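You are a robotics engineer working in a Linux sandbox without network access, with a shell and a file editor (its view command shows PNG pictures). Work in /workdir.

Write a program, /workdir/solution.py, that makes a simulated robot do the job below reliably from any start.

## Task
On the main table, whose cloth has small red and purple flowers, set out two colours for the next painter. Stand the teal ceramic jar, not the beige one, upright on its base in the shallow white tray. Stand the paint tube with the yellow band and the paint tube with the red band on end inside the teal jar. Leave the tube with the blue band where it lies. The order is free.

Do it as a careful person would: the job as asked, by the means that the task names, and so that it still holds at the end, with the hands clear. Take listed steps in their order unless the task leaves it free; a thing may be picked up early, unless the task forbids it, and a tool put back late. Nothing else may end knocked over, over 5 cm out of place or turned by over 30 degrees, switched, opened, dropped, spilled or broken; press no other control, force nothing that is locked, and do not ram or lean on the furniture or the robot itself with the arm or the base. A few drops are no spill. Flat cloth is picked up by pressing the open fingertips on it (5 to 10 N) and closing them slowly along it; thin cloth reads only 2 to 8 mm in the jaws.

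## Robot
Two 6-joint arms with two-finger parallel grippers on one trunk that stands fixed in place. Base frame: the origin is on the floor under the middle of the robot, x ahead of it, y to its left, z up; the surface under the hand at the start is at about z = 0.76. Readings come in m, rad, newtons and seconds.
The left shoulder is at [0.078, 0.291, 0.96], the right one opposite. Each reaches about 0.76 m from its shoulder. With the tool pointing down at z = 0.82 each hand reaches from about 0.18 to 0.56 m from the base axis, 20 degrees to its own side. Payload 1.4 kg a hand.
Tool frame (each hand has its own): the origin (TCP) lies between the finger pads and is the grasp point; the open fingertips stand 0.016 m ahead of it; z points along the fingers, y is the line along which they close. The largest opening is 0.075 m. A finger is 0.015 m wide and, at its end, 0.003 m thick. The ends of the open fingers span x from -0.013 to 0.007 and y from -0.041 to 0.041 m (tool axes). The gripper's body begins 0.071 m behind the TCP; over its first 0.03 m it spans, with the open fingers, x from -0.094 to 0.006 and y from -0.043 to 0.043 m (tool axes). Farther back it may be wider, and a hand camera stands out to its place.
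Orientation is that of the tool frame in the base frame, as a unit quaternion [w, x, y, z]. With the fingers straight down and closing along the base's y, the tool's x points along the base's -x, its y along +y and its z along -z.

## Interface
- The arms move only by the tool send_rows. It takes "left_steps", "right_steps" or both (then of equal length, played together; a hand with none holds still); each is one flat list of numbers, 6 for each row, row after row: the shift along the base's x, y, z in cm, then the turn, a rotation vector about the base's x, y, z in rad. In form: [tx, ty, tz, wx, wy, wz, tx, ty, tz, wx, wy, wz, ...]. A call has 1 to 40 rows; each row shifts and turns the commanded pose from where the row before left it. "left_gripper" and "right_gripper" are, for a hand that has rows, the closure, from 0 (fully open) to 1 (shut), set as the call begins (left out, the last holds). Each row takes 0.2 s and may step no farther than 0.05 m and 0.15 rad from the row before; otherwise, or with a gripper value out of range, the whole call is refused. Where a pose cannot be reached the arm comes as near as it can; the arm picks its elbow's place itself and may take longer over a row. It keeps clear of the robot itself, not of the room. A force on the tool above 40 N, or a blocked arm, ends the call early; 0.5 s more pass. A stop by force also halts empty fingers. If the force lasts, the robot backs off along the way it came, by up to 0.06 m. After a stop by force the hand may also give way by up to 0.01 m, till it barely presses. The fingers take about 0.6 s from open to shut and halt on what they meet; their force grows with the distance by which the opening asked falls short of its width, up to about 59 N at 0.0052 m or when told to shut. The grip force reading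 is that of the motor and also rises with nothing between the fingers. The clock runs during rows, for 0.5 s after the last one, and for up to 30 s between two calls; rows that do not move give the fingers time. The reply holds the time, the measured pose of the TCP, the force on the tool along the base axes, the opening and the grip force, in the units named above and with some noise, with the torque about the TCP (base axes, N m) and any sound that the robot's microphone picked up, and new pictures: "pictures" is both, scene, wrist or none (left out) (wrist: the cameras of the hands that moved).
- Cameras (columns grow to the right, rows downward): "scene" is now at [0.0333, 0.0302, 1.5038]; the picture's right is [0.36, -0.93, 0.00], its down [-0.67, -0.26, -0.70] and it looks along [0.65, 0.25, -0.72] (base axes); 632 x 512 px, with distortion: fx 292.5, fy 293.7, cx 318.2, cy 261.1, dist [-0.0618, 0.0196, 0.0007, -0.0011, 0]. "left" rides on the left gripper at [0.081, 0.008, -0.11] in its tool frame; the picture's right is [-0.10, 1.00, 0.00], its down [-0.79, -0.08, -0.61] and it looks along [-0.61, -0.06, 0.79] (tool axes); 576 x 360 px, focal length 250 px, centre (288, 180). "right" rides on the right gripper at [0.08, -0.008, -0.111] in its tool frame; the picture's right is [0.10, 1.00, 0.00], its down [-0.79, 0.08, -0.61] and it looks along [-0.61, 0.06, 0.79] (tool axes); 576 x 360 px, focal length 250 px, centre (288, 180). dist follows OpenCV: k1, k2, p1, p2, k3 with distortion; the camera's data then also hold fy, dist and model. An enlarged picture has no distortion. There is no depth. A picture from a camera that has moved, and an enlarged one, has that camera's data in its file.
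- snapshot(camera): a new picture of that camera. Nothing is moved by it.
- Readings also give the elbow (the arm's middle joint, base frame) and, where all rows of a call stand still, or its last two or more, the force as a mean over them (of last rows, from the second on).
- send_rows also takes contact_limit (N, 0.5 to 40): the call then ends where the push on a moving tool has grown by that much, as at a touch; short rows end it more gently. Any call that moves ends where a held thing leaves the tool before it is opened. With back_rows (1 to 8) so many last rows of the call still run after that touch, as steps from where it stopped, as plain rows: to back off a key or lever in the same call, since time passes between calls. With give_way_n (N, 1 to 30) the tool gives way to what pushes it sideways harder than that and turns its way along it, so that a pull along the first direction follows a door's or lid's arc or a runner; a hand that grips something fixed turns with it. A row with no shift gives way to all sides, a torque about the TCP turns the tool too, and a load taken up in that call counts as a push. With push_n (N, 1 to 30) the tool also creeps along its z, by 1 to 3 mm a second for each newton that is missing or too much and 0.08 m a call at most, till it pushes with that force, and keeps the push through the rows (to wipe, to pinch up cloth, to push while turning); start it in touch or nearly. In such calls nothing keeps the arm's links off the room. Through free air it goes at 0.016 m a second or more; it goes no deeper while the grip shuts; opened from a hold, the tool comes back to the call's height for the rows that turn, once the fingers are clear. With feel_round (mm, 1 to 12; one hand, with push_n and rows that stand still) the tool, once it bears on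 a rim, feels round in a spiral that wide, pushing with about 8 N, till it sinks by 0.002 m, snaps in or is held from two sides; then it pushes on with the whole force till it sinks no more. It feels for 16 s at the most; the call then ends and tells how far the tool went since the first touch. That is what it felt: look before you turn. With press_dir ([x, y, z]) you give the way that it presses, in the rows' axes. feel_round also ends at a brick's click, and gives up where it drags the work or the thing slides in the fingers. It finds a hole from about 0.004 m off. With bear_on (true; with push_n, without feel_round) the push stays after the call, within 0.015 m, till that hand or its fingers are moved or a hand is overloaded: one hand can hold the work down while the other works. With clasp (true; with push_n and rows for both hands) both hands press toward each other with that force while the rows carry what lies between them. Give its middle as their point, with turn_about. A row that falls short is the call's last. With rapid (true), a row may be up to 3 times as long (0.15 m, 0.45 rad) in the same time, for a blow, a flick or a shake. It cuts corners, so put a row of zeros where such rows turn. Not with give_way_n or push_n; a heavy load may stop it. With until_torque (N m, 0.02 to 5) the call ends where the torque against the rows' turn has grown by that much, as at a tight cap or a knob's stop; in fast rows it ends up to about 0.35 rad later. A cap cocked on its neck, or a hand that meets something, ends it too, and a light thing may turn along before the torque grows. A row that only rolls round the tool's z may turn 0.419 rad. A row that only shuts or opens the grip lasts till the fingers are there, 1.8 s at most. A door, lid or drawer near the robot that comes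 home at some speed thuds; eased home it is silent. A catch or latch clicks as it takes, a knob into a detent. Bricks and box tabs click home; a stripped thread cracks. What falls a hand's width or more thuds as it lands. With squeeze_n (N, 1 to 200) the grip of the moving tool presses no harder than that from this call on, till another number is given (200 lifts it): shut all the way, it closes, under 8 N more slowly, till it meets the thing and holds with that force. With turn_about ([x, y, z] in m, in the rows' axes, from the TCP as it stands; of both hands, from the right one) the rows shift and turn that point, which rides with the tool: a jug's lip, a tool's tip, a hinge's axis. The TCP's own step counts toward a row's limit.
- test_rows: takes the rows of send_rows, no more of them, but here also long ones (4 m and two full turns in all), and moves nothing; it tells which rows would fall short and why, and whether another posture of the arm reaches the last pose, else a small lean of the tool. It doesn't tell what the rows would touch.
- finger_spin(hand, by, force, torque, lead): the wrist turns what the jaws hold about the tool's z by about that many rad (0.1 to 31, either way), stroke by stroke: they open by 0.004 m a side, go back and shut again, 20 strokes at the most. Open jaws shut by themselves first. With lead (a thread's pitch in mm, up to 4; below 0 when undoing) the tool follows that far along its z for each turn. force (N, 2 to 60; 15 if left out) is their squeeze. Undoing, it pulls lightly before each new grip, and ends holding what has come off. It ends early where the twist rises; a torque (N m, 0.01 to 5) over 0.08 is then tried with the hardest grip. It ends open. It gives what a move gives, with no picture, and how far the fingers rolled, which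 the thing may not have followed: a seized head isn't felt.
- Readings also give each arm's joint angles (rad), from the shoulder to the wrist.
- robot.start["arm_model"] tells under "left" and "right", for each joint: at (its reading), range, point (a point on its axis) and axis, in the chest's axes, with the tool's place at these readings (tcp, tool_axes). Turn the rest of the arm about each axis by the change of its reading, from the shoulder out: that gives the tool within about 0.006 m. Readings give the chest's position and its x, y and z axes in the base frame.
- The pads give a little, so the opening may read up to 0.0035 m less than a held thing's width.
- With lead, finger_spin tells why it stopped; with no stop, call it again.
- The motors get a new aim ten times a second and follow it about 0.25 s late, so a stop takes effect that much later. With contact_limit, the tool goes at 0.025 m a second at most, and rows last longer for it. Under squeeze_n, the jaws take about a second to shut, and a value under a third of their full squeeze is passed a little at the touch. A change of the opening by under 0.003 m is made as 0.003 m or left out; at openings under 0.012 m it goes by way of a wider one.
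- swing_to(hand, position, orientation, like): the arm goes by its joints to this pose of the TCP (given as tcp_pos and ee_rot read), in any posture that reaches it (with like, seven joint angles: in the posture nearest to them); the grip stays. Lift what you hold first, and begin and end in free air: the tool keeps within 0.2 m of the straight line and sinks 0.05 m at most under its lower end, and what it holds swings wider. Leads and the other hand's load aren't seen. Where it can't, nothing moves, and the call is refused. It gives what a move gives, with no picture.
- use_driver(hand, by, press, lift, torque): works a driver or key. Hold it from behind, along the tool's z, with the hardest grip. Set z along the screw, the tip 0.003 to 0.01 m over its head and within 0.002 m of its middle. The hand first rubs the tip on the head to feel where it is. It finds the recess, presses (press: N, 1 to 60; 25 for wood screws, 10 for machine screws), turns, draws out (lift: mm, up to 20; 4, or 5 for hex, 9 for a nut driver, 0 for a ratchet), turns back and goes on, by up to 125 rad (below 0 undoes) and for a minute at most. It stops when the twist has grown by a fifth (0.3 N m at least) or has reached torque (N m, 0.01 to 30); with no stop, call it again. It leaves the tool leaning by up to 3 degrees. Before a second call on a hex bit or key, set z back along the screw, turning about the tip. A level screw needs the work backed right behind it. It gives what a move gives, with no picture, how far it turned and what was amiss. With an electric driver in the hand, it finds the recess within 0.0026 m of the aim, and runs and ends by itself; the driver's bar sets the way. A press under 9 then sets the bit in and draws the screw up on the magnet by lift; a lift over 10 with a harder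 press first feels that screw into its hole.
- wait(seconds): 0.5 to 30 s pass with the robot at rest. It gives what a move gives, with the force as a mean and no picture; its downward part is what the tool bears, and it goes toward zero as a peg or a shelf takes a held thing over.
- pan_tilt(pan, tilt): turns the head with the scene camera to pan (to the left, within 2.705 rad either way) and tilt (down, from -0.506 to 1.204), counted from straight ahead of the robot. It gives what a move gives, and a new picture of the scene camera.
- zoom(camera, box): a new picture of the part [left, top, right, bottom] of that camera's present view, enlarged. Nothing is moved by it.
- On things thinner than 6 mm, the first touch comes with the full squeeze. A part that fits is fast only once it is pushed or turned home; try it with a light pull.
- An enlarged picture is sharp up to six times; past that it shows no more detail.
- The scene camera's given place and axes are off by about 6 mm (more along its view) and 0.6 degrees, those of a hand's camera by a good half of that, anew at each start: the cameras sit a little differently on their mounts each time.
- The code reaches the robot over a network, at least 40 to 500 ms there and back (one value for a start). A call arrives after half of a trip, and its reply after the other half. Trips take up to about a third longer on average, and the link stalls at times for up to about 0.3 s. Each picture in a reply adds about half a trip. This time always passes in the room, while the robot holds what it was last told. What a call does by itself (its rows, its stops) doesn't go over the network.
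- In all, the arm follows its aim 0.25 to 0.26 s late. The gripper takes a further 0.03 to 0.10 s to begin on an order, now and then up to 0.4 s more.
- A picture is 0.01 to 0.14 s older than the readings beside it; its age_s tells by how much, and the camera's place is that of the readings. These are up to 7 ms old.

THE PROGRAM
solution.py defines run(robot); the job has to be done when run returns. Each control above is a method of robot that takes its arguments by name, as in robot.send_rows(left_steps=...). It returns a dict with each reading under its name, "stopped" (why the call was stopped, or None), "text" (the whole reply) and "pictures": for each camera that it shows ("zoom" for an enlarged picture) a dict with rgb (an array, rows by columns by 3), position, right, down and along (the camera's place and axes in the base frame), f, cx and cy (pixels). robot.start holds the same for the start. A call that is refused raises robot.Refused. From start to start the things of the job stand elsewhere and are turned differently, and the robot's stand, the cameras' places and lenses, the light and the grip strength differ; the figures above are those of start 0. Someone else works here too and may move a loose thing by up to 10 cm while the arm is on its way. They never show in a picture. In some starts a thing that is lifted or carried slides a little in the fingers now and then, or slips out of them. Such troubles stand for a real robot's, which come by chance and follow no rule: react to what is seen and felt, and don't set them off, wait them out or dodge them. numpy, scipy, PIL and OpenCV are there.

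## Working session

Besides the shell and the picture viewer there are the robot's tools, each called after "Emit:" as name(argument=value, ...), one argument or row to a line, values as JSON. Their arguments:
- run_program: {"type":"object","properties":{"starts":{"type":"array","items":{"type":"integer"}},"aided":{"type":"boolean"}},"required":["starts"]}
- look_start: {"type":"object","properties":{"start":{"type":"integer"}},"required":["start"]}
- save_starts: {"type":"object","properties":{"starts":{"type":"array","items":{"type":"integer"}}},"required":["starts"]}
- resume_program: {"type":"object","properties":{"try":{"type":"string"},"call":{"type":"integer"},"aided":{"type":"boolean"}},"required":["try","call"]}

Start 0 reads:
t: 0.0
left_tcp_pos: [0.2937, 0.1573, 0.9992]
left_ee_rot: [0.0, 0.0, 1.0, -0.005]
left_force: [0.5, 0.6, 0.1]
left_torque: [0.02, -0.01, 0.01]
left_width: 0.0751
left_finger_force: 0.1
left_joint angles: [0.469, 0.15, 0.0, 1.587, 1.398, 1.562, 0.468]
left_elbow: [0.1129, 0.2731, 1.2211]
right_tcp_pos: [0.2626, -0.0694, 1.0028]
right_ee_rot: [0.0, -0.002, 1.0, 0.005]
right_force: [-0.1, -0.4, 0.4]
right_torque: [0.02, 0.0, 0.03]
right_width: 0.0751
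right_finger_force: 0.1
right_joint angles: [0.747, 0.25, 0.0, 1.452, 1.431, 1.562, 0.745]
right_elbow: [0.1229, -0.242, 1.216]
chest position: [-0.0002, 0.0003, 0.96]
chest axes: [[1.0, 0.0004, 0.0], [-0.0004, 1.0, 0.0], [0.0, 0.0, 1.0]]
head pan, tilt: [0.365, 0.798]
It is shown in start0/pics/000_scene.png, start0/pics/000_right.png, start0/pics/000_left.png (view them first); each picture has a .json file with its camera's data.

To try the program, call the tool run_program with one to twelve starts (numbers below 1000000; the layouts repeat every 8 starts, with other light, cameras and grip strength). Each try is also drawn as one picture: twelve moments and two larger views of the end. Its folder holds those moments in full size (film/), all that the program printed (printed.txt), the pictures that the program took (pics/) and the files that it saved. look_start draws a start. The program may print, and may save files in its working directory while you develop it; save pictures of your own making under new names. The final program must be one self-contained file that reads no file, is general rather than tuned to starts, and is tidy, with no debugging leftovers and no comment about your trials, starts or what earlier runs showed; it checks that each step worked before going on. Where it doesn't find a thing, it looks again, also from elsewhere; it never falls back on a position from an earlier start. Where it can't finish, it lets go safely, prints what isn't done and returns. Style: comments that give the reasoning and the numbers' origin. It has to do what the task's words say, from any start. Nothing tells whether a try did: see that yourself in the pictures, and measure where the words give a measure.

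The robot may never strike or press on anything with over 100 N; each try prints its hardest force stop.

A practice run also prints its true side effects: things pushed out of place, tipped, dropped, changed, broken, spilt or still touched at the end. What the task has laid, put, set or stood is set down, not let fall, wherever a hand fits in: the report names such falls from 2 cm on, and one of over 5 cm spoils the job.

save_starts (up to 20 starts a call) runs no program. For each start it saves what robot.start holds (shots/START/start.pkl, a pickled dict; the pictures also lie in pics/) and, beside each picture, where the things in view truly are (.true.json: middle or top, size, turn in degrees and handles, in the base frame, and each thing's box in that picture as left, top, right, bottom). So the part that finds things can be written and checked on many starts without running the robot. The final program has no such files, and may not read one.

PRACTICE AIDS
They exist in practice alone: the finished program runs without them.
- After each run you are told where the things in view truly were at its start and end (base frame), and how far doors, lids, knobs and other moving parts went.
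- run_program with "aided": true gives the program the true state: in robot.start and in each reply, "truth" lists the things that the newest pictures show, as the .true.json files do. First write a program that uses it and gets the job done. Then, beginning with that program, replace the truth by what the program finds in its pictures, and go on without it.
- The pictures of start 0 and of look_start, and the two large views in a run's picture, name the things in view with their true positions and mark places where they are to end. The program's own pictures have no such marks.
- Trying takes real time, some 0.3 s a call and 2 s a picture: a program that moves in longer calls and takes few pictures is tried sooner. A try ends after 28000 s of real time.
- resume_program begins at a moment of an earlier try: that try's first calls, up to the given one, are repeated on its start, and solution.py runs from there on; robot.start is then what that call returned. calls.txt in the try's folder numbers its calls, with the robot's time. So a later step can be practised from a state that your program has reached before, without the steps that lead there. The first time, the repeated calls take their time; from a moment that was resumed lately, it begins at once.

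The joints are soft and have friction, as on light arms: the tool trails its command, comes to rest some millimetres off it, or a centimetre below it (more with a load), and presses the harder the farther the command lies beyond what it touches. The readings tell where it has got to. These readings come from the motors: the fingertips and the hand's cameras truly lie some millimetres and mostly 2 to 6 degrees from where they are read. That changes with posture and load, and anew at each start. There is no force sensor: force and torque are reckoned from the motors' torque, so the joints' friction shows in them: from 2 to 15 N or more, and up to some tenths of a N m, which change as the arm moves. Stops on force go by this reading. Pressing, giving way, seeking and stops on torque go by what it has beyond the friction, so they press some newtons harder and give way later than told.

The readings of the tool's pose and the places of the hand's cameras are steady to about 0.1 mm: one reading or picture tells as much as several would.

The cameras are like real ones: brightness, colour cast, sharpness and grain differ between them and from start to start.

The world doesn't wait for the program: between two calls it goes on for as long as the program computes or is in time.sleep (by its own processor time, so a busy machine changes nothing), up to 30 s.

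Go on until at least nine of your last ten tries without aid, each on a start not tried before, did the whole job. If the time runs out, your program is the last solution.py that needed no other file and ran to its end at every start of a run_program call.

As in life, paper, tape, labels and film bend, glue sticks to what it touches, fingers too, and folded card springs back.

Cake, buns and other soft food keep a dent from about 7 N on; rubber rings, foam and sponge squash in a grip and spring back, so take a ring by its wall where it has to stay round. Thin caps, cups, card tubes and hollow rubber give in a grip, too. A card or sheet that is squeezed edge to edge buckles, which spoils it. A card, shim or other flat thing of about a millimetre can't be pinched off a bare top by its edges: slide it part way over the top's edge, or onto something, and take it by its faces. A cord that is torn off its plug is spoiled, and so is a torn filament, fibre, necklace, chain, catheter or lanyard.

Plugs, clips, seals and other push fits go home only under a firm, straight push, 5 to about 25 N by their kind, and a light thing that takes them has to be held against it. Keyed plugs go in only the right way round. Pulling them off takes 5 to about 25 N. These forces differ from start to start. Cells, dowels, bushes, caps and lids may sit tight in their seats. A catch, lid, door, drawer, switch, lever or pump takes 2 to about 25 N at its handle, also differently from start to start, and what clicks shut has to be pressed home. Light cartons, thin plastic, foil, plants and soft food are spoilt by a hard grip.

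```bash
cd /workdir; ls -laR . | head -50; cat start0/pics/*.json; nproc; free -g; python3 -c "import cv2, scipy, numpy; print(cv2.__version__, scipy.__version__, numpy.__version__)"; pip list 2>/dev/null
```

```text
.:
total 16
drwxr-xr-x  4 agent agent 4096 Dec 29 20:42 .
drwxr-xr-x 22 root  root  4096 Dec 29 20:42 ..
drwxr-xr-x  2 agent agent 4096 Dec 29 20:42 pics
drwxr-xr-x  3 agent agent 4096 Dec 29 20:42 start0

./pics:
total 8
drwxr-xr-x 2 agent agent 4096 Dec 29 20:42 .
drwxr-xr-x 4 agent agent 4096 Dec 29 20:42 ..

./start0:
total 12
drwxr-xr-x 3 agent agent 4096 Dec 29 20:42 .
drwxr-xr-x 4 agent agent 4096 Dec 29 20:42 ..
drwxr-xr-x 2 agent agent 4096 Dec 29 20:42 pics

./start0/pics:
total 1280
drwxr-xr-x 2 agent agent   4096 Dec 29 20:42 .
drwxr-xr-x 3 agent agent   4096 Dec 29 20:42 ..
-rw-r--r-- 1 agent agent    198 Jan  1  1970 000_left.json
-rw-r--r-- 1 agent agent 338187 Jan  1  1970 000_left.png
-rw-r--r-- 1 agent agent    199 Jan  1  1970 000_right.json
-rw-r--r-- 1 agent agent 354827 Jan  1  1970 000_right.png
-rw-r--r-- 1 agent agent    277 Jan  1  1970 000_scene.json
-rw-r--r-- 1 agent agent 593445 Jan  1  1970 000_scene.png
{"position": [0.213, 0.1659, 1.1102], "right": [0.0976, 0.9951, -0.0101], "down": [0.7874, -0.071, 0.6124], "along": [0.6086, -0.0677, -0.7905], "f": 249.9, "cx": 288.0, "cy": 180.0, "age_s": 0.034}{"position": [0.1822, -0.0791, 1.1149], "right": [-0.1011, 0.9948, 0.0118], "down": [0.7879, 0.0728, 0.6115], "along": [0.6075, 0.0712, -0.7912], "f": 249.9, "cx": 288.0, "cy": 180.0, "age_s": 0.024}{"position": [0.0333, 0.0302, 1.5038], "right": [0.3565, -0.9343, 0.0], "down": [-0.6689, -0.2552, -0.6982], "along": [0.6523, 0.2489, -0.7159], "f": 292.5, "cx": 318.2, "cy": 261.1, "fy": 293.7, "dist": [-0.0618, 0.0196, 0.0007, -0.0011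, 0], "model": "radial", "age_s": 0.015}2
               total        used        free      shared  buff/cache   available
Mem:               3           0           3           0           0           3
Swap:              0           0           0
4.12.0 1.16.1 2.3.5
```

View /workdir/start0/pics/000_scene.png

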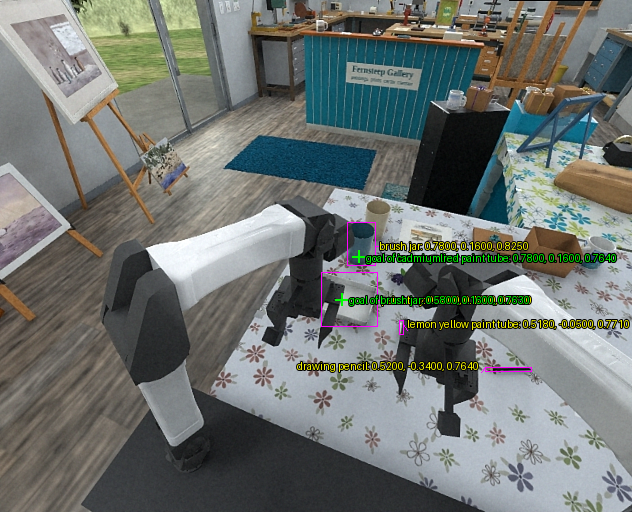

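View /workdir/start0/pics/000_right.png

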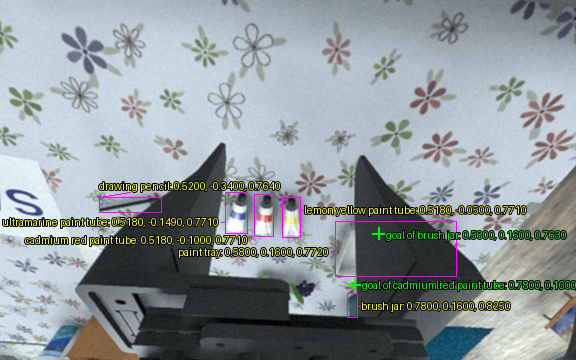

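View /workdir/start0/pics/000_left.png

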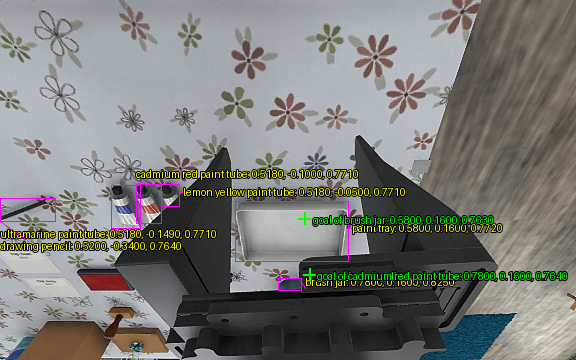

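Emit:
save_starts(
  starts=[0,1,2,3,4,5,6,7,8,9,10,11,12,13,14,15],
)

```text
shots/0: start.pkl, pics/000_scene.true.json, pics/000_right.true.json, pics/000_left.true.json
shots/1: start.pkl, pics/000_scene.true.json, pics/000_right.true.json, pics/000_left.true.json
shots/2: start.pkl, pics/000_scene.true.json, pics/000_right.true.json, pics/000_left.true.json
shots/3: start.pkl, pics/000_scene.true.json, pics/000_right.true.json, pics/000_left.true.json
shots/4: start.pkl, pics/000_scene.true.json, pics/000_right.true.json, pics/000_left.true.json
shots/5: start.pkl, pics/000_scene.true.json, pics/000_right.true.json, pics/000_left.true.json
shots/6: start.pkl, pics/000_scene.true.json, pics/000_right.true.json, pics/000_left.true.json
shots/7: start.pkl, pics/000_scene.true.json, pics/000_right.true.json, pics/000_left.true.json
shots/8: start.pkl, pics/000_scene.true.json, pics/000_right.true.json, pics/000_left.true.json
shots/9: start.pkl, pics/000_scene.true.json, pics/000_right.true.json, pics/000_left.true.json
shots/10: start.pkl, pics/000_scene.true.json, pics/000_right.true.json, pics/000_left.true.json
shots/11: start.pkl, pics/000_scene.true.json, pics/000_right.true.json, pics/000_left.true.json
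shots/12: start.pkl, pics/000_scene.true.json, pics/000_right.true.json, pics/000_left.true.json
shots/13: start.pkl, pics/000_scene.true.json, pics/000_right.true.json, pics/000_left.true.json
shots/14: start.pkl, pics/000_scene.true.json, pics/000_right.true.json, pics/000_left.true.json
shots/15: start.pkl, pics/000_scene.true.json, pics/000_right.true.json, pics/000_left.true.json
```

```bash
cd /workdir; ls shots/0 shots/0/pics; cat shots/0/pics/*.true.json; python3 -c "
import pickle,pprint
d=pickle.load(open('shots/0/start.pkl','rb'))
for k,v in d.items():
    if k=='pictures':
        for c,p in v.items(): print(c,{a:(b if a!='rgb' else b.shape) for a,b in p.items()})
    else: print(k); pprint.pprint(v)
"
```

```text
shots/0:
pics
start.pkl

shots/0/pics:
000_left.json
000_left.png
000_left.true.json
000_right.json
000_right.png
000_right.true.json
000_scene.json
000_scene.png
000_scene.true.json
{"time_s": 0.0, "things": [{"name": "brush jar", "centre": [0.78, 0.16, 0.825], "size": [0.09, 0.088, 0.13], "yaw": 90.0, "tilt": 0, "foot_top_z": [0.76, 0.89], "box": [278, 278, 301, 290]}, {"name": "white paint tray", "top": [0.58, 0.16, 0.763], "size": [0.18, 0.12], "yaw": 90.0}, {"name": "lemon yellow paint tube", "centre": [0.518, -0.05, 0.771], "size": [0.104, 0.035, 0.023], "yaw": -174.0, "tilt": 0, "foot_top_z": [0.76, 0.783], "box": [161, 184, 179, 206]}, {"name": "brush jar", "top": [0.78, 0.16, 0.764], "size": [0.051, 0.051], "yaw": 90.0}, {"name": "cadmium red paint tube", "centre": [0.518, -0.1, 0.771], "size": [0.104, 0.035, 0.023], "yaw": 178.0, "tilt": 0, "foot_top_z": [0.76, 0.783], "box": [136, 184, 161, 223]}, {"name": "ultramarine paint tube", "centre": [0.518, -0.149, 0.771], "size": [0.104, 0.035, 0.023], "yaw": 170.0, "tilt": 0, "foot_top_z": [0.76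, 0.783], "box": [111, 185, 140, 228]}, {"name": "paint tray", "centre": [0.58, 0.16, 0.772], "size": [0.2, 0.14, 0.025], "yaw": 90.0, "tilt": 0, "foot_top_z": [0.76, 0.785], "box": [235, 201, 348, 261]}, {"name": "drawing pencil", "centre": [0.52, -0.34, 0.764], "size": [0.145, 0.008, 0.007], "yaw": 110.0, "tilt": 0, "foot_top_z": [0.76, 0.767], "box": [0, 198, 55, 221]}]}{"time_s": 0.0, "things": [{"name": "brush jar", "centre": [0.78, 0.16, 0.825], "size": [0.09, 0.088, 0.13], "yaw": 90.0, "tilt": 0, "foot_top_z": [0.76, 0.89], "box": [347, 293, 357, 317]}, {"name": "white paint tray", "top": [0.58, 0.16, 0.763], "size": [0.18, 0.12], "yaw": 90.0}, {"name": "lemon yellow paint tube", "centre": [0.518, -0.05, 0.771], "size": [0.104, 0.035, 0.023], "yaw": -174.0, "tilt": 0, "foot_top_z": [0.76, 0.783], "box": [282, 197, 300, 237]}, {"name": "brush jar", "top": [0.78, 0.16, 0.764], "size": [0.051, 0.051], "yaw": 90.0}, {"name": "cadmium red paint tube", "centre": [0.518, -0.1, 0.771], "size": [0.104, 0.035, 0.023], "yaw": 178.0, "tilt": 0, "foot_top_z": [0.76, 0.783], "box": [254, 194, 273, 236]}, {"name": "ultramarine paint tube", "centre": [0.518, -0.149, 0.771], "size": [0.104, 0.035, 0.023], "yaw": 170.0, "tilt": 0, "foot_top_z": [0.76, 0.783], "box": [225, 192, 247, 233]}, {"name": "paint tray", "centre": [0.58, 0.16, 0.772], "size": [0.2, 0.14, 0.025], "yaw": 90.0, "tilt": 0, "foot_top_z": [0.76, 0.785], "box": [335, 221, 456, 276]}, {"name": "drawing pencil", "centre": [0.52, -0.34, 0.764], "size": [0.145, 0.008, 0.007], "yaw": 110.0, "tilt": 0, "foot_top_z": [0.76, 0.767], "box": [99, 197, 161, 212]}]}{"time_s": 0.0, "things": [{"name": "brush jar", "centre": [0.78, 0.16, 0.825], "size": [0.09, 0.088, 0.13], "yaw": 90.0, "tilt": 0, "foot_top_z": [0.76, 0.89], "box":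 [347, 222, 375, 265]}, {"name": "white paint tray", "top": [0.58, 0.16, 0.763], "size": [0.18, 0.12], "yaw": 90.0}, {"name": "lemon yellow paint tube", "centre": [0.518, -0.05, 0.771], "size": [0.104, 0.035, 0.023], "yaw": -174.0, "tilt": 0, "foot_top_z": [0.76, 0.783], "box": [399, 320, 403, 334]}, {"name": "brush jar", "top": [0.78, 0.16, 0.764], "size": [0.051, 0.051], "yaw": 90.0}, {"name": "cadmium red paint tube", "centre": [0.518, -0.1, 0.771], "size": [0.104, 0.035, 0.023], "yaw": 178.0, "tilt": 0, "foot_top_z": [0.76, 0.783]}, {"name": "ultramarine paint tube", "centre": [0.518, -0.149, 0.771], "size": [0.104, 0.035, 0.023], "yaw": 170.0, "tilt": 0, "foot_top_z": [0.76, 0.783]}, {"name": "paint tray", "centre": [0.58, 0.16, 0.772], "size": [0.2, 0.14, 0.025], "yaw": 90.0, "tilt": 0, "foot_top_z": [0.76, 0.785], "box": [321, 272, 377, 326]}, {"name": "drawing pencil", "centre": [0.52, -0.34, 0.764], "size": [0.145, 0.008, 0.007], "yaw": 110.0, "tilt": 0, "foot_top_z": [0.76, 0.767], "box": [485, 367, 531, 371]}]}stopped
None
text
('t: 0.0\n'
 'left_tcp_pos: [0.2937, 0.1573, 0.9992]\n'
 'left_ee_rot: [0.0, 0.0, 1.0, -0.005]\n'
 'left_force: [0.5, 0.6, 0.1]\n'
 'left_torque: [0.02, -0.01, 0.01]\n'
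 'left_width: 0.0751\n'
 'left_finger_force: 0.1\n'
 'left_joint angles: [0.469, 0.15, 0.0, 1.587, 1.398, 1.562, 0.468]\n'
 'left_elbow: [0.1129, 0.2731, 1.2211]\n'
 'right_tcp_pos: [0.2626, -0.0694, 1.0028]\n'
 'right_ee_rot: [0.0, -0.002, 1.0, 0.005]\n'
 'right_force: [-0.1, -0.4, 0.4]\n'
 'right_torque: [0.02, 0.0, 0.03]\n'
 'right_width: 0.0751\n'
 'right_finger_force: 0.1\n'
 'right_joint angles: [0.747, 0.25, 0.0, 1.452, 1.431, 1.562, 0.745]\n'
 'right_elbow: [0.1229, -0.242, 1.216]\n'
 'chest position: [-0.0002, 0.0003, 0.96]\n'
 'chest axes: [[1.0, 0.0004, 0.0], [-0.0004, 1.0, 0.0], [0.0, 0.0, 1.0]]\n'
 'head pan, tilt: [0.365, 0.798]')
t
0.0
left_tcp_pos
[0.2937, 0.1573, 0.9992]
left_ee_rot
[0.0, 0.0, 1.0, -0.005]
left_force
[0.5, 0.6, 0.1]
left_torque
[0.02, -0.01, 0.01]
left_width
0.0751
left_finger_force
0.1
left_joint angles
[0.469, 0.15, 0.0, 1.587, 1.398, 1.562, 0.468]
left_elbow
[0.1129, 0.2731, 1.2211]
right_tcp_pos
[0.2626, -0.0694, 1.0028]
right_ee_rot
[0.0, -0.002, 1.0, 0.005]
right_force
[-0.1, -0.4, 0.4]
right_torque
[0.02, 0.0, 0.03]
right_width
0.0751
right_finger_force
0.1
right_joint angles
[0.747, 0.25, 0.0, 1.452, 1.431, 1.562, 0.745]
right_elbow
[0.1229, -0.242, 1.216]
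chest position
[-0.0002, 0.0003, 0.96]
chest axes
[[1.0, 0.0004, 0.0], [-0.0004, 1.0, 0.0], [0.0, 0.0, 1.0]]
head pan, tilt
[0.365, 0.798]
scene {'position': array([0.0333, 0.0302, 1.5038]), 'right': array([ 0.3565, -0.9343,  0.    ]), 'down': array([-0.6689, -0.2552, -0.6982]), 'along': array([ 0.6523,  0.2489, -0.7159]), 'f': 292.5, 'cx': 318.2, 'cy': 261.1, 'fy': 293.7, 'dist': array([-0.0618,  0.0196,  0.0007, -0.0011,  0.    ]), 'model': 'radial', 'age_s': 0.015, 'rgb': (512, 632, 3)}
right {'position': array([ 0.1822, -0.0791,  1.1149]), 'right': array([-0.1011,  0.9948,  0.0118]), 'down': array([0.7879, 0.0728, 0.6115]), 'along': array([ 0.6075,  0.0712, -0.7912]), 'f': 249.9, 'cx': 288.0, 'cy': 180.0, 'age_s': 0.024, 'rgb': (360, 576, 3)}
left {'position': array([0.213 , 0.1659, 1.1102]), 'right': array([ 0.0976,  0.9951, -0.0101]), 'down': array([ 0.7874, -0.071 ,  0.6124]), 'along': array([ 0.6086, -0.0677, -0.7905]), 'f': 249.9, 'cx': 288.0, 'cy': 180.0, 'age_s': 0.034, 'rgb': (360, 576, 3)}
arm_model
{'left': {'at': [0.46932, 0.1508, 0.0, 1.58685, 1.39871, 1.56137, 0.46862],
          'axis': [[0.0, 0.0, -1.0],
                   [0.4522, 0.8919, 0.0],
                   [0.0, 0.0, 0.0],
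                   [0.4522, 0.8919, 0.0],
                   [0.4522, 0.8919, 0.0],
                   [0.8919, -0.4522, 0.0052],
                   [-0.0003, 0.0108, 0.9999]],
          'point': [[0.06, 0.3, -0.0409],
                    [0.0778, 0.2909, 0.0],
                    [0.0778, 0.2909, 0.0],
                    [0.1132, 0.273, 0.261],
                    [0.3376, 0.1592, 0.2795],
                    [0.3732, 0.1412, 0.2057],
                    [0.338, 0.1587, 0.1702]],
          'range': [[-2.58309, 3.01942],
                    [-1.53589, 2.05949],
                    [0.0, 0.0],
                    [0.03491, 3.05433],
                    [-1.53589, 1.53589],
                    [0.03491, 3.10669],
                    [-2.05949, 2.05949]],
          'slides': [False, False, False, False, False, False, False],
          'tcp': [0.294, 0.1573, 0.0392],
          'tool_axes': [[-1.0, 0.0007, -0.0003],
                        [0.0007, 0.9999, -0.0108],
                        [0.0003, -0.0108, -0.9999]]},
 'right': {'at': [0.74752, 0.25011, 0.0, 1.45264, 1.43169, 1.56224, 0.74473],
           'axis': [[0.0, 0.0, 1.0],
                    [-0.6799, 0.7333, 0.0],
                    [0.0, 0.0, 0.0],
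                    [-0.6799, 0.7333, 0.0],
                    [-0.6799, 0.7333, 0.0],
                    [-0.7333, -0.6798, -0.007],
                    [-0.0007, 0.011, -0.9999]],
           'point': [[0.06, -0.3, -0.0409],
                     [0.0746, -0.2864, 0.0],
                     [0.0746, -0.2864, 0.0],
                     [0.1226, -0.2419, 0.2558],
                     [0.3065, -0.0715, 0.283],
                     [0.3358, -0.0443, 0.2093],
                     [0.3069, -0.0707, 0.1737]],
           'range': [[-2.58309, 3.01942],
                     [-1.53589, 2.05949],
                     [0.0, 0.0],
                     [0.03491, 3.05433],
                     [-1.53589, 1.53589],
                     [0.03491, 3.10669],
                     [-2.05949, 2.05949]],
           'slides': [False, False, False, False, False, False, False],
           'tcp': [0.2628, -0.0694, 0.0427],
           'tool_axes': [[-1.0, -0.0028, 0.0007],
                         [-0.0028, 0.9999, 0.011],
                         [-0.0007, 0.011, -0.9999]]}}
```

```bash
cd /workdir; python3 -c "
import json,glob,pickle
for s in range(16):
    seen={}
    for f in glob.glob(f'shots/{s}/pics/*.true.json'):
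        d=json.load(open(f))
        L=d if isinstance(d,list) else d.get('things',d)
        for t in L:
            seen[t['name']]={k:v for k,v in t.items() if k not in('name','box')}
    d=pickle.load(open(f'shots/{s}/start.pkl','rb'))
    print(s,d['left_tcp_pos'],d['right_tcp_pos'],d['head pan, tilt'],d['chest position'])
    for k,v in sorted(seen.items()): print('   ',k,v)
"
```

```text
0 [0.2937, 0.1573, 0.9992] [0.2626, -0.0694, 1.0028] [0.365, 0.798] [-0.0002, 0.0003, 0.96]
    brush jar {'top': [0.78, 0.16, 0.764], 'size': [0.051, 0.051], 'yaw': 90.0}
    cadmium red paint tube {'centre': [0.518, -0.1, 0.771], 'size': [0.104, 0.035, 0.023], 'yaw': 178.0, 'tilt': 0, 'foot_top_z': [0.76, 0.783]}
    drawing pencil {'centre': [0.52, -0.34, 0.764], 'size': [0.145, 0.008, 0.007], 'yaw': 110.0, 'tilt': 0, 'foot_top_z': [0.76, 0.767]}
    lemon yellow paint tube {'centre': [0.518, -0.05, 0.771], 'size': [0.104, 0.035, 0.023], 'yaw': -174.0, 'tilt': 0, 'foot_top_z': [0.76, 0.783]}
    paint tray {'centre': [0.58, 0.16, 0.772], 'size': [0.2, 0.14, 0.025], 'yaw': 90.0, 'tilt': 0, 'foot_top_z': [0.76, 0.785]}
    ultramarine paint tube {'centre': [0.518, -0.149, 0.771], 'size': [0.104, 0.035, 0.023], 'yaw': 170.0, 'tilt': 0, 'foot_top_z': [0.76, 0.783]}
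    white paint tray {'top': [0.58, 0.16, 0.763], 'size': [0.18, 0.12], 'yaw': 90.0}
1 [0.2881, 0.169, 0.9997] [0.2674, -0.068, 1.001] [0.206, 0.899] [-0.0, 0.0001, 0.9598]
    brush jar {'top': [0.78, 0.21, 0.764], 'size': [0.051, 0.051], 'yaw': 90.0}
    cadmium red paint tube {'centre': [0.518, -0.05, 0.771], 'size': [0.104, 0.035, 0.023], 'yaw': 178.0, 'tilt': 0, 'foot_top_z': [0.76, 0.783]}
    drawing pencil {'centre': [0.52, -0.29, 0.764], 'size': [0.145, 0.008, 0.007], 'yaw': 110.0, 'tilt': 0, 'foot_top_z': [0.76, 0.767]}
    lemon yellow paint tube {'centre': [0.518, 0.0, 0.771], 'size': [0.104, 0.035, 0.023], 'yaw': -174.0, 'tilt': 0, 'foot_top_z': [0.76, 0.783]}
    paint tray {'centre': [0.58, 0.21, 0.772], 'size': [0.2, 0.14, 0.025], 'yaw': 90.0, 'tilt': 0, 'foot_top_z': [0.76, 0.785]}
    ultramarine paint tube {'centre': [0.518, -0.099, 0.771], 'size': [0.104, 0.035, 0.023], 'yaw': 170.0, 'tilt': 0, 'foot_top_z': [0.76, 0.783]}
    white paint tray {'top': [0.58, 0.21, 0.763], 'size': [0.18, 0.12], 'yaw': 90.0}
2 [0.2868, 0.1688, 0.9848] [0.3125, -0.1134, 0.9641] [0.002, 0.995] [-0.0001, -0.0001, 0.9601]
    brush jar {'centre': [0.78, 0.16, 0.825], 'size': [0.09, 0.088, 0.13], 'yaw': 90.0, 'tilt': 0, 'foot_top_z': [0.76, 0.89]}
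    cadmium red paint tube {'centre': [0.518, -0.1, 0.771], 'size': [0.104, 0.035, 0.023], 'yaw': 178.0, 'tilt': 0, 'foot_top_z': [0.76, 0.783]}
    drawing pencil {'centre': [0.52, -0.34, 0.764], 'size': [0.145, 0.008, 0.007], 'yaw': 110.0, 'tilt': 0, 'foot_top_z': [0.76, 0.767]}
    lemon yellow paint tube {'centre': [0.518, -0.05, 0.771], 'size': [0.104, 0.035, 0.023], 'yaw': -174.0, 'tilt': 0, 'foot_top_z': [0.76, 0.783]}
    paint tray {'centre': [0.58, 0.16, 0.772], 'size': [0.2, 0.14, 0.025], 'yaw': 90.0, 'tilt': 0, 'foot_top_z': [0.76, 0.785]}
    ultramarine paint tube {'centre': [0.518, -0.15, 0.771], 'size': [0.104, 0.035, 0.023], 'yaw': 170.0, 'tilt': 0, 'foot_top_z': [0.76, 0.783]}
    white paint tray {'top': [0.58, 0.16, 0.763], 'size': [0.18, 0.12], 'yaw': 90.0}
3 [0.3026, 0.1426, 0.964] [0.2669, -0.0603, 0.9639] [-0.056, 0.846] [0.0, 0.0001, 0.9601]
    brush jar {'centre': [0.78, 0.16, 0.825], 'size': [0.09, 0.088, 0.13], 'yaw': 90.0, 'tilt': 0, 'foot_top_z': [0.76, 0.89]}
    cadmium red paint tube {'centre': [0.518, -0.1, 0.771], 'size': [0.104, 0.035, 0.023], 'yaw': 178.0, 'tilt': 0, 'foot_top_z': [0.76, 0.783]}
    drawing pencil {'centre': [0.52, -0.34, 0.764], 'size': [0.145, 0.008, 0.007], 'yaw': 110.0, 'tilt': 0, 'foot_top_z': [0.76, 0.767]}
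    lemon yellow paint tube {'centre': [0.518, -0.05, 0.771], 'size': [0.104, 0.035, 0.023], 'yaw': -174.0, 'tilt': 0, 'foot_top_z': [0.76, 0.783]}
    paint tray {'centre': [0.58, 0.16, 0.772], 'size': [0.2, 0.14, 0.025], 'yaw': 90.0, 'tilt': 0, 'foot_top_z': [0.76, 0.785]}
    ultramarine paint tube {'centre': [0.518, -0.149, 0.771], 'size': [0.104, 0.035, 0.023], 'yaw': 170.0, 'tilt': 0, 'foot_top_z': [0.76, 0.783]}
    white paint tray {'top': [0.58, 0.16, 0.763], 'size': [0.18, 0.12], 'yaw': 90.0}
4 [0.3314, 0.2164, 0.9968] [0.313, -0.1173, 0.9638] [0.059, 0.895] [-0.0002, 0.0001, 0.9598]
    brush jar {'top': [0.78, 0.16, 0.764], 'size': [0.051, 0.051], 'yaw': 90.0}
    cadmium red paint tube {'centre': [0.518, -0.1, 0.771], 'size': [0.104, 0.035, 0.023], 'yaw': 178.0, 'tilt': 0, 'foot_top_z': [0.76, 0.783]}
    drawing pencil {'centre': [0.52, -0.34, 0.764], 'size': [0.145, 0.008, 0.007], 'yaw': 110.0, 'tilt': 0, 'foot_top_z': [0.76, 0.767]}
    lemon yellow paint tube {'centre': [0.518, -0.05, 0.771], 'size': [0.104, 0.035, 0.023], 'yaw': -174.0, 'tilt': 0, 'foot_top_z': [0.76, 0.783]}
    paint tray {'centre': [0.58, 0.16, 0.772], 'size': [0.2, 0.14, 0.025], 'yaw': 90.0, 'tilt': 0, 'foot_top_z': [0.76, 0.785]}
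    ultramarine paint tube {'centre': [0.518, -0.149, 0.771], 'size': [0.104, 0.035, 0.023], 'yaw': 170.0, 'tilt': 0, 'foot_top_z': [0.76, 0.783]}
    white paint tray {'top': [0.58, 0.16, 0.763], 'size': [0.18, 0.12], 'yaw': 90.0}
5 [0.3095, 0.2422, 0.9946] [0.27, -0.0474, 0.9643] [0.335, 0.862] [-0.0, -0.0002, 0.96]
    brush jar {'top': [0.78, 0.21, 0.764], 'size': [0.051, 0.051], 'yaw': 90.0}
    cadmium red paint tube {'centre': [0.518, -0.05, 0.771], 'size': [0.104, 0.035, 0.023], 'yaw': 178.0, 'tilt': 0, 'foot_top_z': [0.76, 0.783]}
    drawing pencil {'centre': [0.52, -0.29, 0.764], 'size': [0.145, 0.008, 0.007], 'yaw': 110.0, 'tilt': 0, 'foot_top_z': [0.76, 0.767]}
    lemon yellow paint tube {'centre': [0.518, 0.0, 0.771], 'size': [0.104, 0.035, 0.023], 'yaw': -174.0, 'tilt': 0, 'foot_top_z': [0.76, 0.783]}
    paint tray {'centre': [0.58, 0.21, 0.772], 'size': [0.2, 0.14, 0.025], 'yaw': 90.0, 'tilt': 0, 'foot_top_z': [0.76, 0.785]}
    ultramarine paint tube {'centre': [0.518, -0.099, 0.771], 'size': [0.104, 0.035, 0.023], 'yaw': 170.0, 'tilt': 0, 'foot_top_z': [0.76, 0.783]}
    white paint tray {'top': [0.58, 0.21, 0.763], 'size': [0.18, 0.12], 'yaw': 90.0}
6 [0.3296, 0.2189, 0.9636] [0.3215, -0.0919, 0.964] [0.164, 0.845] [-0.0001, 0.0, 0.9601]
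    brush jar {'top': [0.78, 0.16, 0.764], 'size': [0.051, 0.051], 'yaw': 90.0}
    cadmium red paint tube {'centre': [0.518, -0.1, 0.771], 'size': [0.104, 0.035, 0.023], 'yaw': 178.0, 'tilt': 0, 'foot_top_z': [0.76, 0.783]}
    drawing pencil {'centre': [0.52, -0.34, 0.764], 'size': [0.145, 0.008, 0.007], 'yaw': 110.0, 'tilt': 0, 'foot_top_z': [0.76, 0.767]}
    lemon yellow paint tube {'centre': [0.518, -0.05, 0.771], 'size': [0.104, 0.035, 0.023], 'yaw': -174.0, 'tilt': 0, 'foot_top_z': [0.76, 0.783]}
    paint tray {'centre': [0.58, 0.16, 0.772], 'size': [0.2, 0.14, 0.025], 'yaw': 90.0, 'tilt': 0, 'foot_top_z': [0.76, 0.785]}
    silk flower sprig {'centre': [0.72, -0.05, 0.78], 'size': [0.16, 0.08, 0.04], 'yaw': 100.0, 'tilt': 0, 'foot_top_z': [0.76, 0.8]}
    ultramarine paint tube {'centre': [0.518, -0.149, 0.771], 'size': [0.104, 0.035, 0.023], 'yaw': 170.0, 'tilt': 0, 'foot_top_z': [0.76, 0.783]}
    white paint tray {'top': [0.58, 0.16, 0.763], 'size': [0.18, 0.12], 'yaw': 90.0}
7 [0.2864, 0.1735, 1.0078] [0.2654, -0.0588, 0.9631] [0.031, 1.023] [-0.0001, -0.0001, 0.9598]
    brush jar {'centre': [0.78, 0.16, 0.825], 'size': [0.09, 0.088, 0.13], 'yaw': 90.0, 'tilt': 0, 'foot_top_z': [0.76, 0.89]}
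    cadmium red paint tube {'centre': [0.518, -0.1, 0.771], 'size': [0.104, 0.035, 0.023], 'yaw': 178.0, 'tilt': 0, 'foot_top_z': [0.76, 0.783]}
    drawing pencil {'centre': [0.52, -0.34, 0.764], 'size': [0.145, 0.008, 0.007], 'yaw': 110.0, 'tilt': 0, 'foot_top_z': [0.76, 0.767]}
    lemon yellow paint tube {'centre': [0.518, -0.05, 0.771], 'size': [0.104, 0.035, 0.023], 'yaw': -174.0, 'tilt': 0, 'foot_top_z': [0.76, 0.783]}
    paint tray {'centre': [0.58, 0.16, 0.772], 'size': [0.2, 0.14, 0.025], 'yaw': 90.0, 'tilt': 0, 'foot_top_z': [0.76, 0.785]}
    ultramarine paint tube {'centre': [0.518, -0.15, 0.771], 'size': [0.104, 0.035, 0.023], 'yaw': 170.0, 'tilt': 0, 'foot_top_z': [0.76, 0.783]}
    white paint tray {'top': [0.58, 0.16, 0.763], 'size': [0.18, 0.12], 'yaw': 90.0}
8 [0.2989, 0.1493, 1.0111] [0.266, -0.063, 0.9641] [0.215, 1.066] [-0.0, -0.0001, 0.96]
    brush jar {'top': [0.78, 0.16, 0.764], 'size': [0.051, 0.051], 'yaw': 90.0}
    cadmium red paint tube {'centre': [0.518, -0.1, 0.771], 'size': [0.104, 0.035, 0.023], 'yaw': 178.0, 'tilt': 0, 'foot_top_z': [0.76, 0.783]}
    drawing pencil {'centre': [0.52, -0.34, 0.764], 'size': [0.145, 0.008, 0.007], 'yaw': 110.0, 'tilt': 0, 'foot_top_z': [0.76, 0.767]}
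    lemon yellow paint tube {'centre': [0.518, -0.05, 0.771], 'size': [0.104, 0.035, 0.023], 'yaw': -174.0, 'tilt': 0, 'foot_top_z': [0.76, 0.783]}
    paint tray {'centre': [0.58, 0.16, 0.772], 'size': [0.2, 0.14, 0.025], 'yaw': 90.0, 'tilt': 0, 'foot_top_z': [0.76, 0.785]}
    ultramarine paint tube {'centre': [0.518, -0.15, 0.771], 'size': [0.104, 0.035, 0.023], 'yaw': 170.0, 'tilt': 0, 'foot_top_z': [0.76, 0.783]}
    white paint tray {'top': [0.58, 0.16, 0.763], 'size': [0.18, 0.12], 'yaw': 90.0}
9 [0.3443, 0.2646, 0.9636] [0.3228, -0.0855, 0.9638] [0.279, 0.908] [-0.0, -0.0001, 0.96]
    brush jar {'top': [0.78, 0.21, 0.764], 'size': [0.051, 0.051], 'yaw': 90.0}
    cadmium red paint tube {'centre': [0.518, -0.05, 0.771], 'size': [0.104, 0.035, 0.023], 'yaw': 178.0, 'tilt': 0, 'foot_top_z': [0.76, 0.783]}
    drawing pencil {'centre': [0.52, -0.29, 0.764], 'size': [0.145, 0.008, 0.007], 'yaw': 110.0, 'tilt': 0, 'foot_top_z': [0.76, 0.767]}
    lemon yellow paint tube {'centre': [0.518, 0.0, 0.771], 'size': [0.104, 0.035, 0.023], 'yaw': -174.0, 'tilt': 0, 'foot_top_z': [0.76, 0.783]}
    paint tray {'centre': [0.58, 0.21, 0.772], 'size': [0.2, 0.14, 0.025], 'yaw': 90.0, 'tilt': 0, 'foot_top_z': [0.76, 0.785]}
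    silk flower sprig {'centre': [0.72, 0.0, 0.78], 'size': [0.16, 0.08, 0.04], 'yaw': 100.0, 'tilt': 0, 'foot_top_z': [0.76, 0.8]}
    ultramarine paint tube {'centre': [0.518, -0.1, 0.771], 'size': [0.104, 0.035, 0.023], 'yaw': 170.0, 'tilt': 0, 'foot_top_z': [0.76, 0.783]}
    white paint tray {'top': [0.58, 0.21, 0.763], 'size': [0.18, 0.12], 'yaw': 90.0}
10 [0.2917, 0.1606, 1.0058] [0.3098, -0.1207, 1.0039] [0.25, 0.995] [0.0001, -0.0, 0.9599]
    brush jar {'centre': [0.78, 0.16, 0.825], 'size': [0.09, 0.088, 0.13], 'yaw': 90.0, 'tilt': 0, 'foot_top_z': [0.76, 0.89]}
    cadmium red paint tube {'centre': [0.518, -0.1, 0.771], 'size': [0.104, 0.035, 0.023], 'yaw': 178.0, 'tilt': 0, 'foot_top_z': [0.76, 0.783]}
    drawing pencil {'centre': [0.52, -0.34, 0.764], 'size': [0.145, 0.008, 0.007], 'yaw': 110.0, 'tilt': 0, 'foot_top_z': [0.76, 0.767]}
    lemon yellow paint tube {'centre': [0.518, -0.05, 0.771], 'size': [0.104, 0.035, 0.023], 'yaw': -174.0, 'tilt': 0, 'foot_top_z': [0.76, 0.783]}
    paint tray {'centre': [0.58, 0.16, 0.772], 'size': [0.2, 0.14, 0.025], 'yaw': 90.0, 'tilt': 0, 'foot_top_z': [0.76, 0.785]}
    ultramarine paint tube {'centre': [0.518, -0.15, 0.771], 'size': [0.104, 0.035, 0.023], 'yaw': 170.0, 'tilt': 0, 'foot_top_z': [0.76, 0.783]}
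    white paint tray {'top': [0.58, 0.16, 0.763], 'size': [0.18, 0.12], 'yaw': 90.0}
11 [0.324, 0.2244, 0.9635] [0.2675, -0.0556, 0.9641] [-0.096, 0.998] [-0.0001, -0.0, 0.96]
    brush jar {'top': [0.78, 0.16, 0.764], 'size': [0.051, 0.051], 'yaw': 90.0}
    cadmium red paint tube {'centre': [0.518, -0.1, 0.771], 'size': [0.104, 0.035, 0.023], 'yaw': 178.0, 'tilt': 0, 'foot_top_z': [0.76, 0.783]}
    drawing pencil {'centre': [0.52, -0.34, 0.764], 'size': [0.145, 0.008, 0.007], 'yaw': 110.0, 'tilt': 0, 'foot_top_z': [0.76, 0.767]}
    lemon yellow paint tube {'centre': [0.518, -0.05, 0.771], 'size': [0.104, 0.035, 0.023], 'yaw': -174.0, 'tilt': 0, 'foot_top_z': [0.76, 0.783]}
    paint tray {'centre': [0.58, 0.16, 0.772], 'size': [0.2, 0.14, 0.025], 'yaw': 90.0, 'tilt': 0, 'foot_top_z': [0.76, 0.785]}
    ultramarine paint tube {'centre': [0.518, -0.15, 0.771], 'size': [0.104, 0.035, 0.023], 'yaw': 170.0, 'tilt': 0, 'foot_top_z': [0.76, 0.783]}
    white paint tray {'top': [0.58, 0.16, 0.763], 'size': [0.18, 0.12], 'yaw': 90.0}
12 [0.3484, 0.185, 0.9645] [0.3092, -0.1211, 0.9641] [0.391, 0.85] [-0.0, 0.0, 0.9601]
    brush jar {'top': [0.78, 0.16, 0.764], 'size': [0.051, 0.051], 'yaw': 90.0}
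    cadmium red paint tube {'centre': [0.518, -0.1, 0.771], 'size': [0.104, 0.035, 0.023], 'yaw': 178.0, 'tilt': 0, 'foot_top_z': [0.76, 0.783]}
    drawing pencil {'centre': [0.52, -0.34, 0.764], 'size': [0.145, 0.008, 0.007], 'yaw': 110.0, 'tilt': 0, 'foot_top_z': [0.76, 0.767]}
    lemon yellow paint tube {'centre': [0.518, -0.05, 0.771], 'size': [0.104, 0.035, 0.023], 'yaw': -174.0, 'tilt': 0, 'foot_top_z': [0.76, 0.783]}
    paint tray {'centre': [0.58, 0.16, 0.772], 'size': [0.2, 0.14, 0.025], 'yaw': 90.0, 'tilt': 0, 'foot_top_z': [0.76, 0.785]}
    ultramarine paint tube {'centre': [0.518, -0.15, 0.771], 'size': [0.104, 0.035, 0.023], 'yaw': 170.0, 'tilt': 0, 'foot_top_z': [0.76, 0.783]}
    white paint tray {'top': [0.58, 0.16, 0.763], 'size': [0.18, 0.12], 'yaw': 90.0}
13 [0.2853, 0.1705, 0.9955] [0.266, -0.0642, 0.9642] [0.199, 0.763] [0.0001, -0.0, 0.9601]
    brush jar {'centre': [0.78, 0.21, 0.825], 'size': [0.09, 0.088, 0.13], 'yaw': 90.0, 'tilt': 0, 'foot_top_z': [0.76, 0.89]}
    cadmium red paint tube {'centre': [0.518, -0.05, 0.771], 'size': [0.104, 0.035, 0.023], 'yaw': 178.0, 'tilt': 0, 'foot_top_z': [0.76, 0.783]}
    drawing pencil {'centre': [0.52, -0.29, 0.764], 'size': [0.145, 0.008, 0.007], 'yaw': 110.0, 'tilt': 0, 'foot_top_z': [0.76, 0.767]}
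    lemon yellow paint tube {'centre': [0.518, 0.0, 0.771], 'size': [0.104, 0.035, 0.023], 'yaw': -174.0, 'tilt': 0, 'foot_top_z': [0.76, 0.783]}
    paint tray {'centre': [0.58, 0.21, 0.772], 'size': [0.2, 0.14, 0.025], 'yaw': 90.0, 'tilt': 0, 'foot_top_z': [0.76, 0.785]}
    ultramarine paint tube {'centre': [0.518, -0.1, 0.771], 'size': [0.104, 0.035, 0.023], 'yaw': 170.0, 'tilt': 0, 'foot_top_z': [0.76, 0.783]}
    white paint tray {'top': [0.58, 0.21, 0.763], 'size': [0.18, 0.12], 'yaw': 90.0}
14 [0.2965, 0.1547, 0.9935] [0.3119, -0.1209, 0.9639] [0.162, 1.051] [-0.0001, -0.0, 0.9601]
    brush jar {'centre': [0.78, 0.16, 0.825], 'size': [0.09, 0.088, 0.13], 'yaw': 90.0, 'tilt': 0, 'foot_top_z': [0.76, 0.89]}
    cadmium red paint tube {'centre': [0.518, -0.1, 0.771], 'size': [0.104, 0.035, 0.023], 'yaw': 178.0, 'tilt': 0, 'foot_top_z': [0.76, 0.783]}
    drawing pencil {'centre': [0.52, -0.34, 0.764], 'size': [0.145, 0.008, 0.007], 'yaw': 110.0, 'tilt': 0, 'foot_top_z': [0.76, 0.767]}
    lemon yellow paint tube {'centre': [0.518, -0.05, 0.771], 'size': [0.104, 0.035, 0.023], 'yaw': -174.0, 'tilt': 0, 'foot_top_z': [0.76, 0.783]}
    paint tray {'centre': [0.58, 0.16, 0.772], 'size': [0.2, 0.14, 0.025], 'yaw': 90.0, 'tilt': 0, 'foot_top_z': [0.76, 0.785]}
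    ultramarine paint tube {'centre': [0.518, -0.149, 0.771], 'size': [0.104, 0.035, 0.023], 'yaw': 170.0, 'tilt': 0, 'foot_top_z': [0.76, 0.783]}
    white paint tray {'top': [0.58, 0.16, 0.763], 'size': [0.18, 0.12], 'yaw': 90.0}
15 [0.336, 0.2095, 0.9637] [0.3136, -0.1105, 0.9636] [0.084, 0.88] [-0.0001, -0.0, 0.9601]
    brush jar {'top': [0.78, 0.16, 0.764], 'size': [0.051, 0.051], 'yaw': 90.0}
    cadmium red paint tube {'centre': [0.518, -0.1, 0.771], 'size': [0.104, 0.035, 0.023], 'yaw': 178.0, 'tilt': 0, 'foot_top_z': [0.76, 0.783]}
    drawing pencil {'centre': [0.52, -0.34, 0.764], 'size': [0.145, 0.008, 0.007], 'yaw': 110.0, 'tilt': 0, 'foot_top_z': [0.76, 0.767]}
    lemon yellow paint tube {'centre': [0.518, -0.05, 0.771], 'size': [0.104, 0.035, 0.023], 'yaw': -174.0, 'tilt': 0, 'foot_top_z': [0.76, 0.783]}
    paint tray {'centre': [0.58, 0.16, 0.772], 'size': [0.2, 0.14, 0.025], 'yaw': 90.0, 'tilt': 0, 'foot_top_z': [0.76, 0.785]}
    ultramarine paint tube {'centre': [0.518, -0.149, 0.771], 'size': [0.104, 0.035, 0.023], 'yaw': 170.0, 'tilt': 0, 'foot_top_z': [0.76, 0.783]}
    white paint tray {'top': [0.58, 0.16, 0.763], 'size': [0.18, 0.12], 'yaw': 90.0}
```

```bash
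cd /workdir; mkdir -p tmp; python3 -c "
from PIL import Image
ims=[Image.open(f'shots/{s}/pics/000_scene.png') for s in range(8)]
W,H=ims[0].size
for k in range(2):
    M=Image.new('RGB',(W*2,H*2))
    for i,im in enumerate(ims[4*k:4*k+4]): M.paste(im,((i%2)*W,(i//2)*H))
    M.save(f'tmp/m{k}.png')
"
```

```text
(no output)
```

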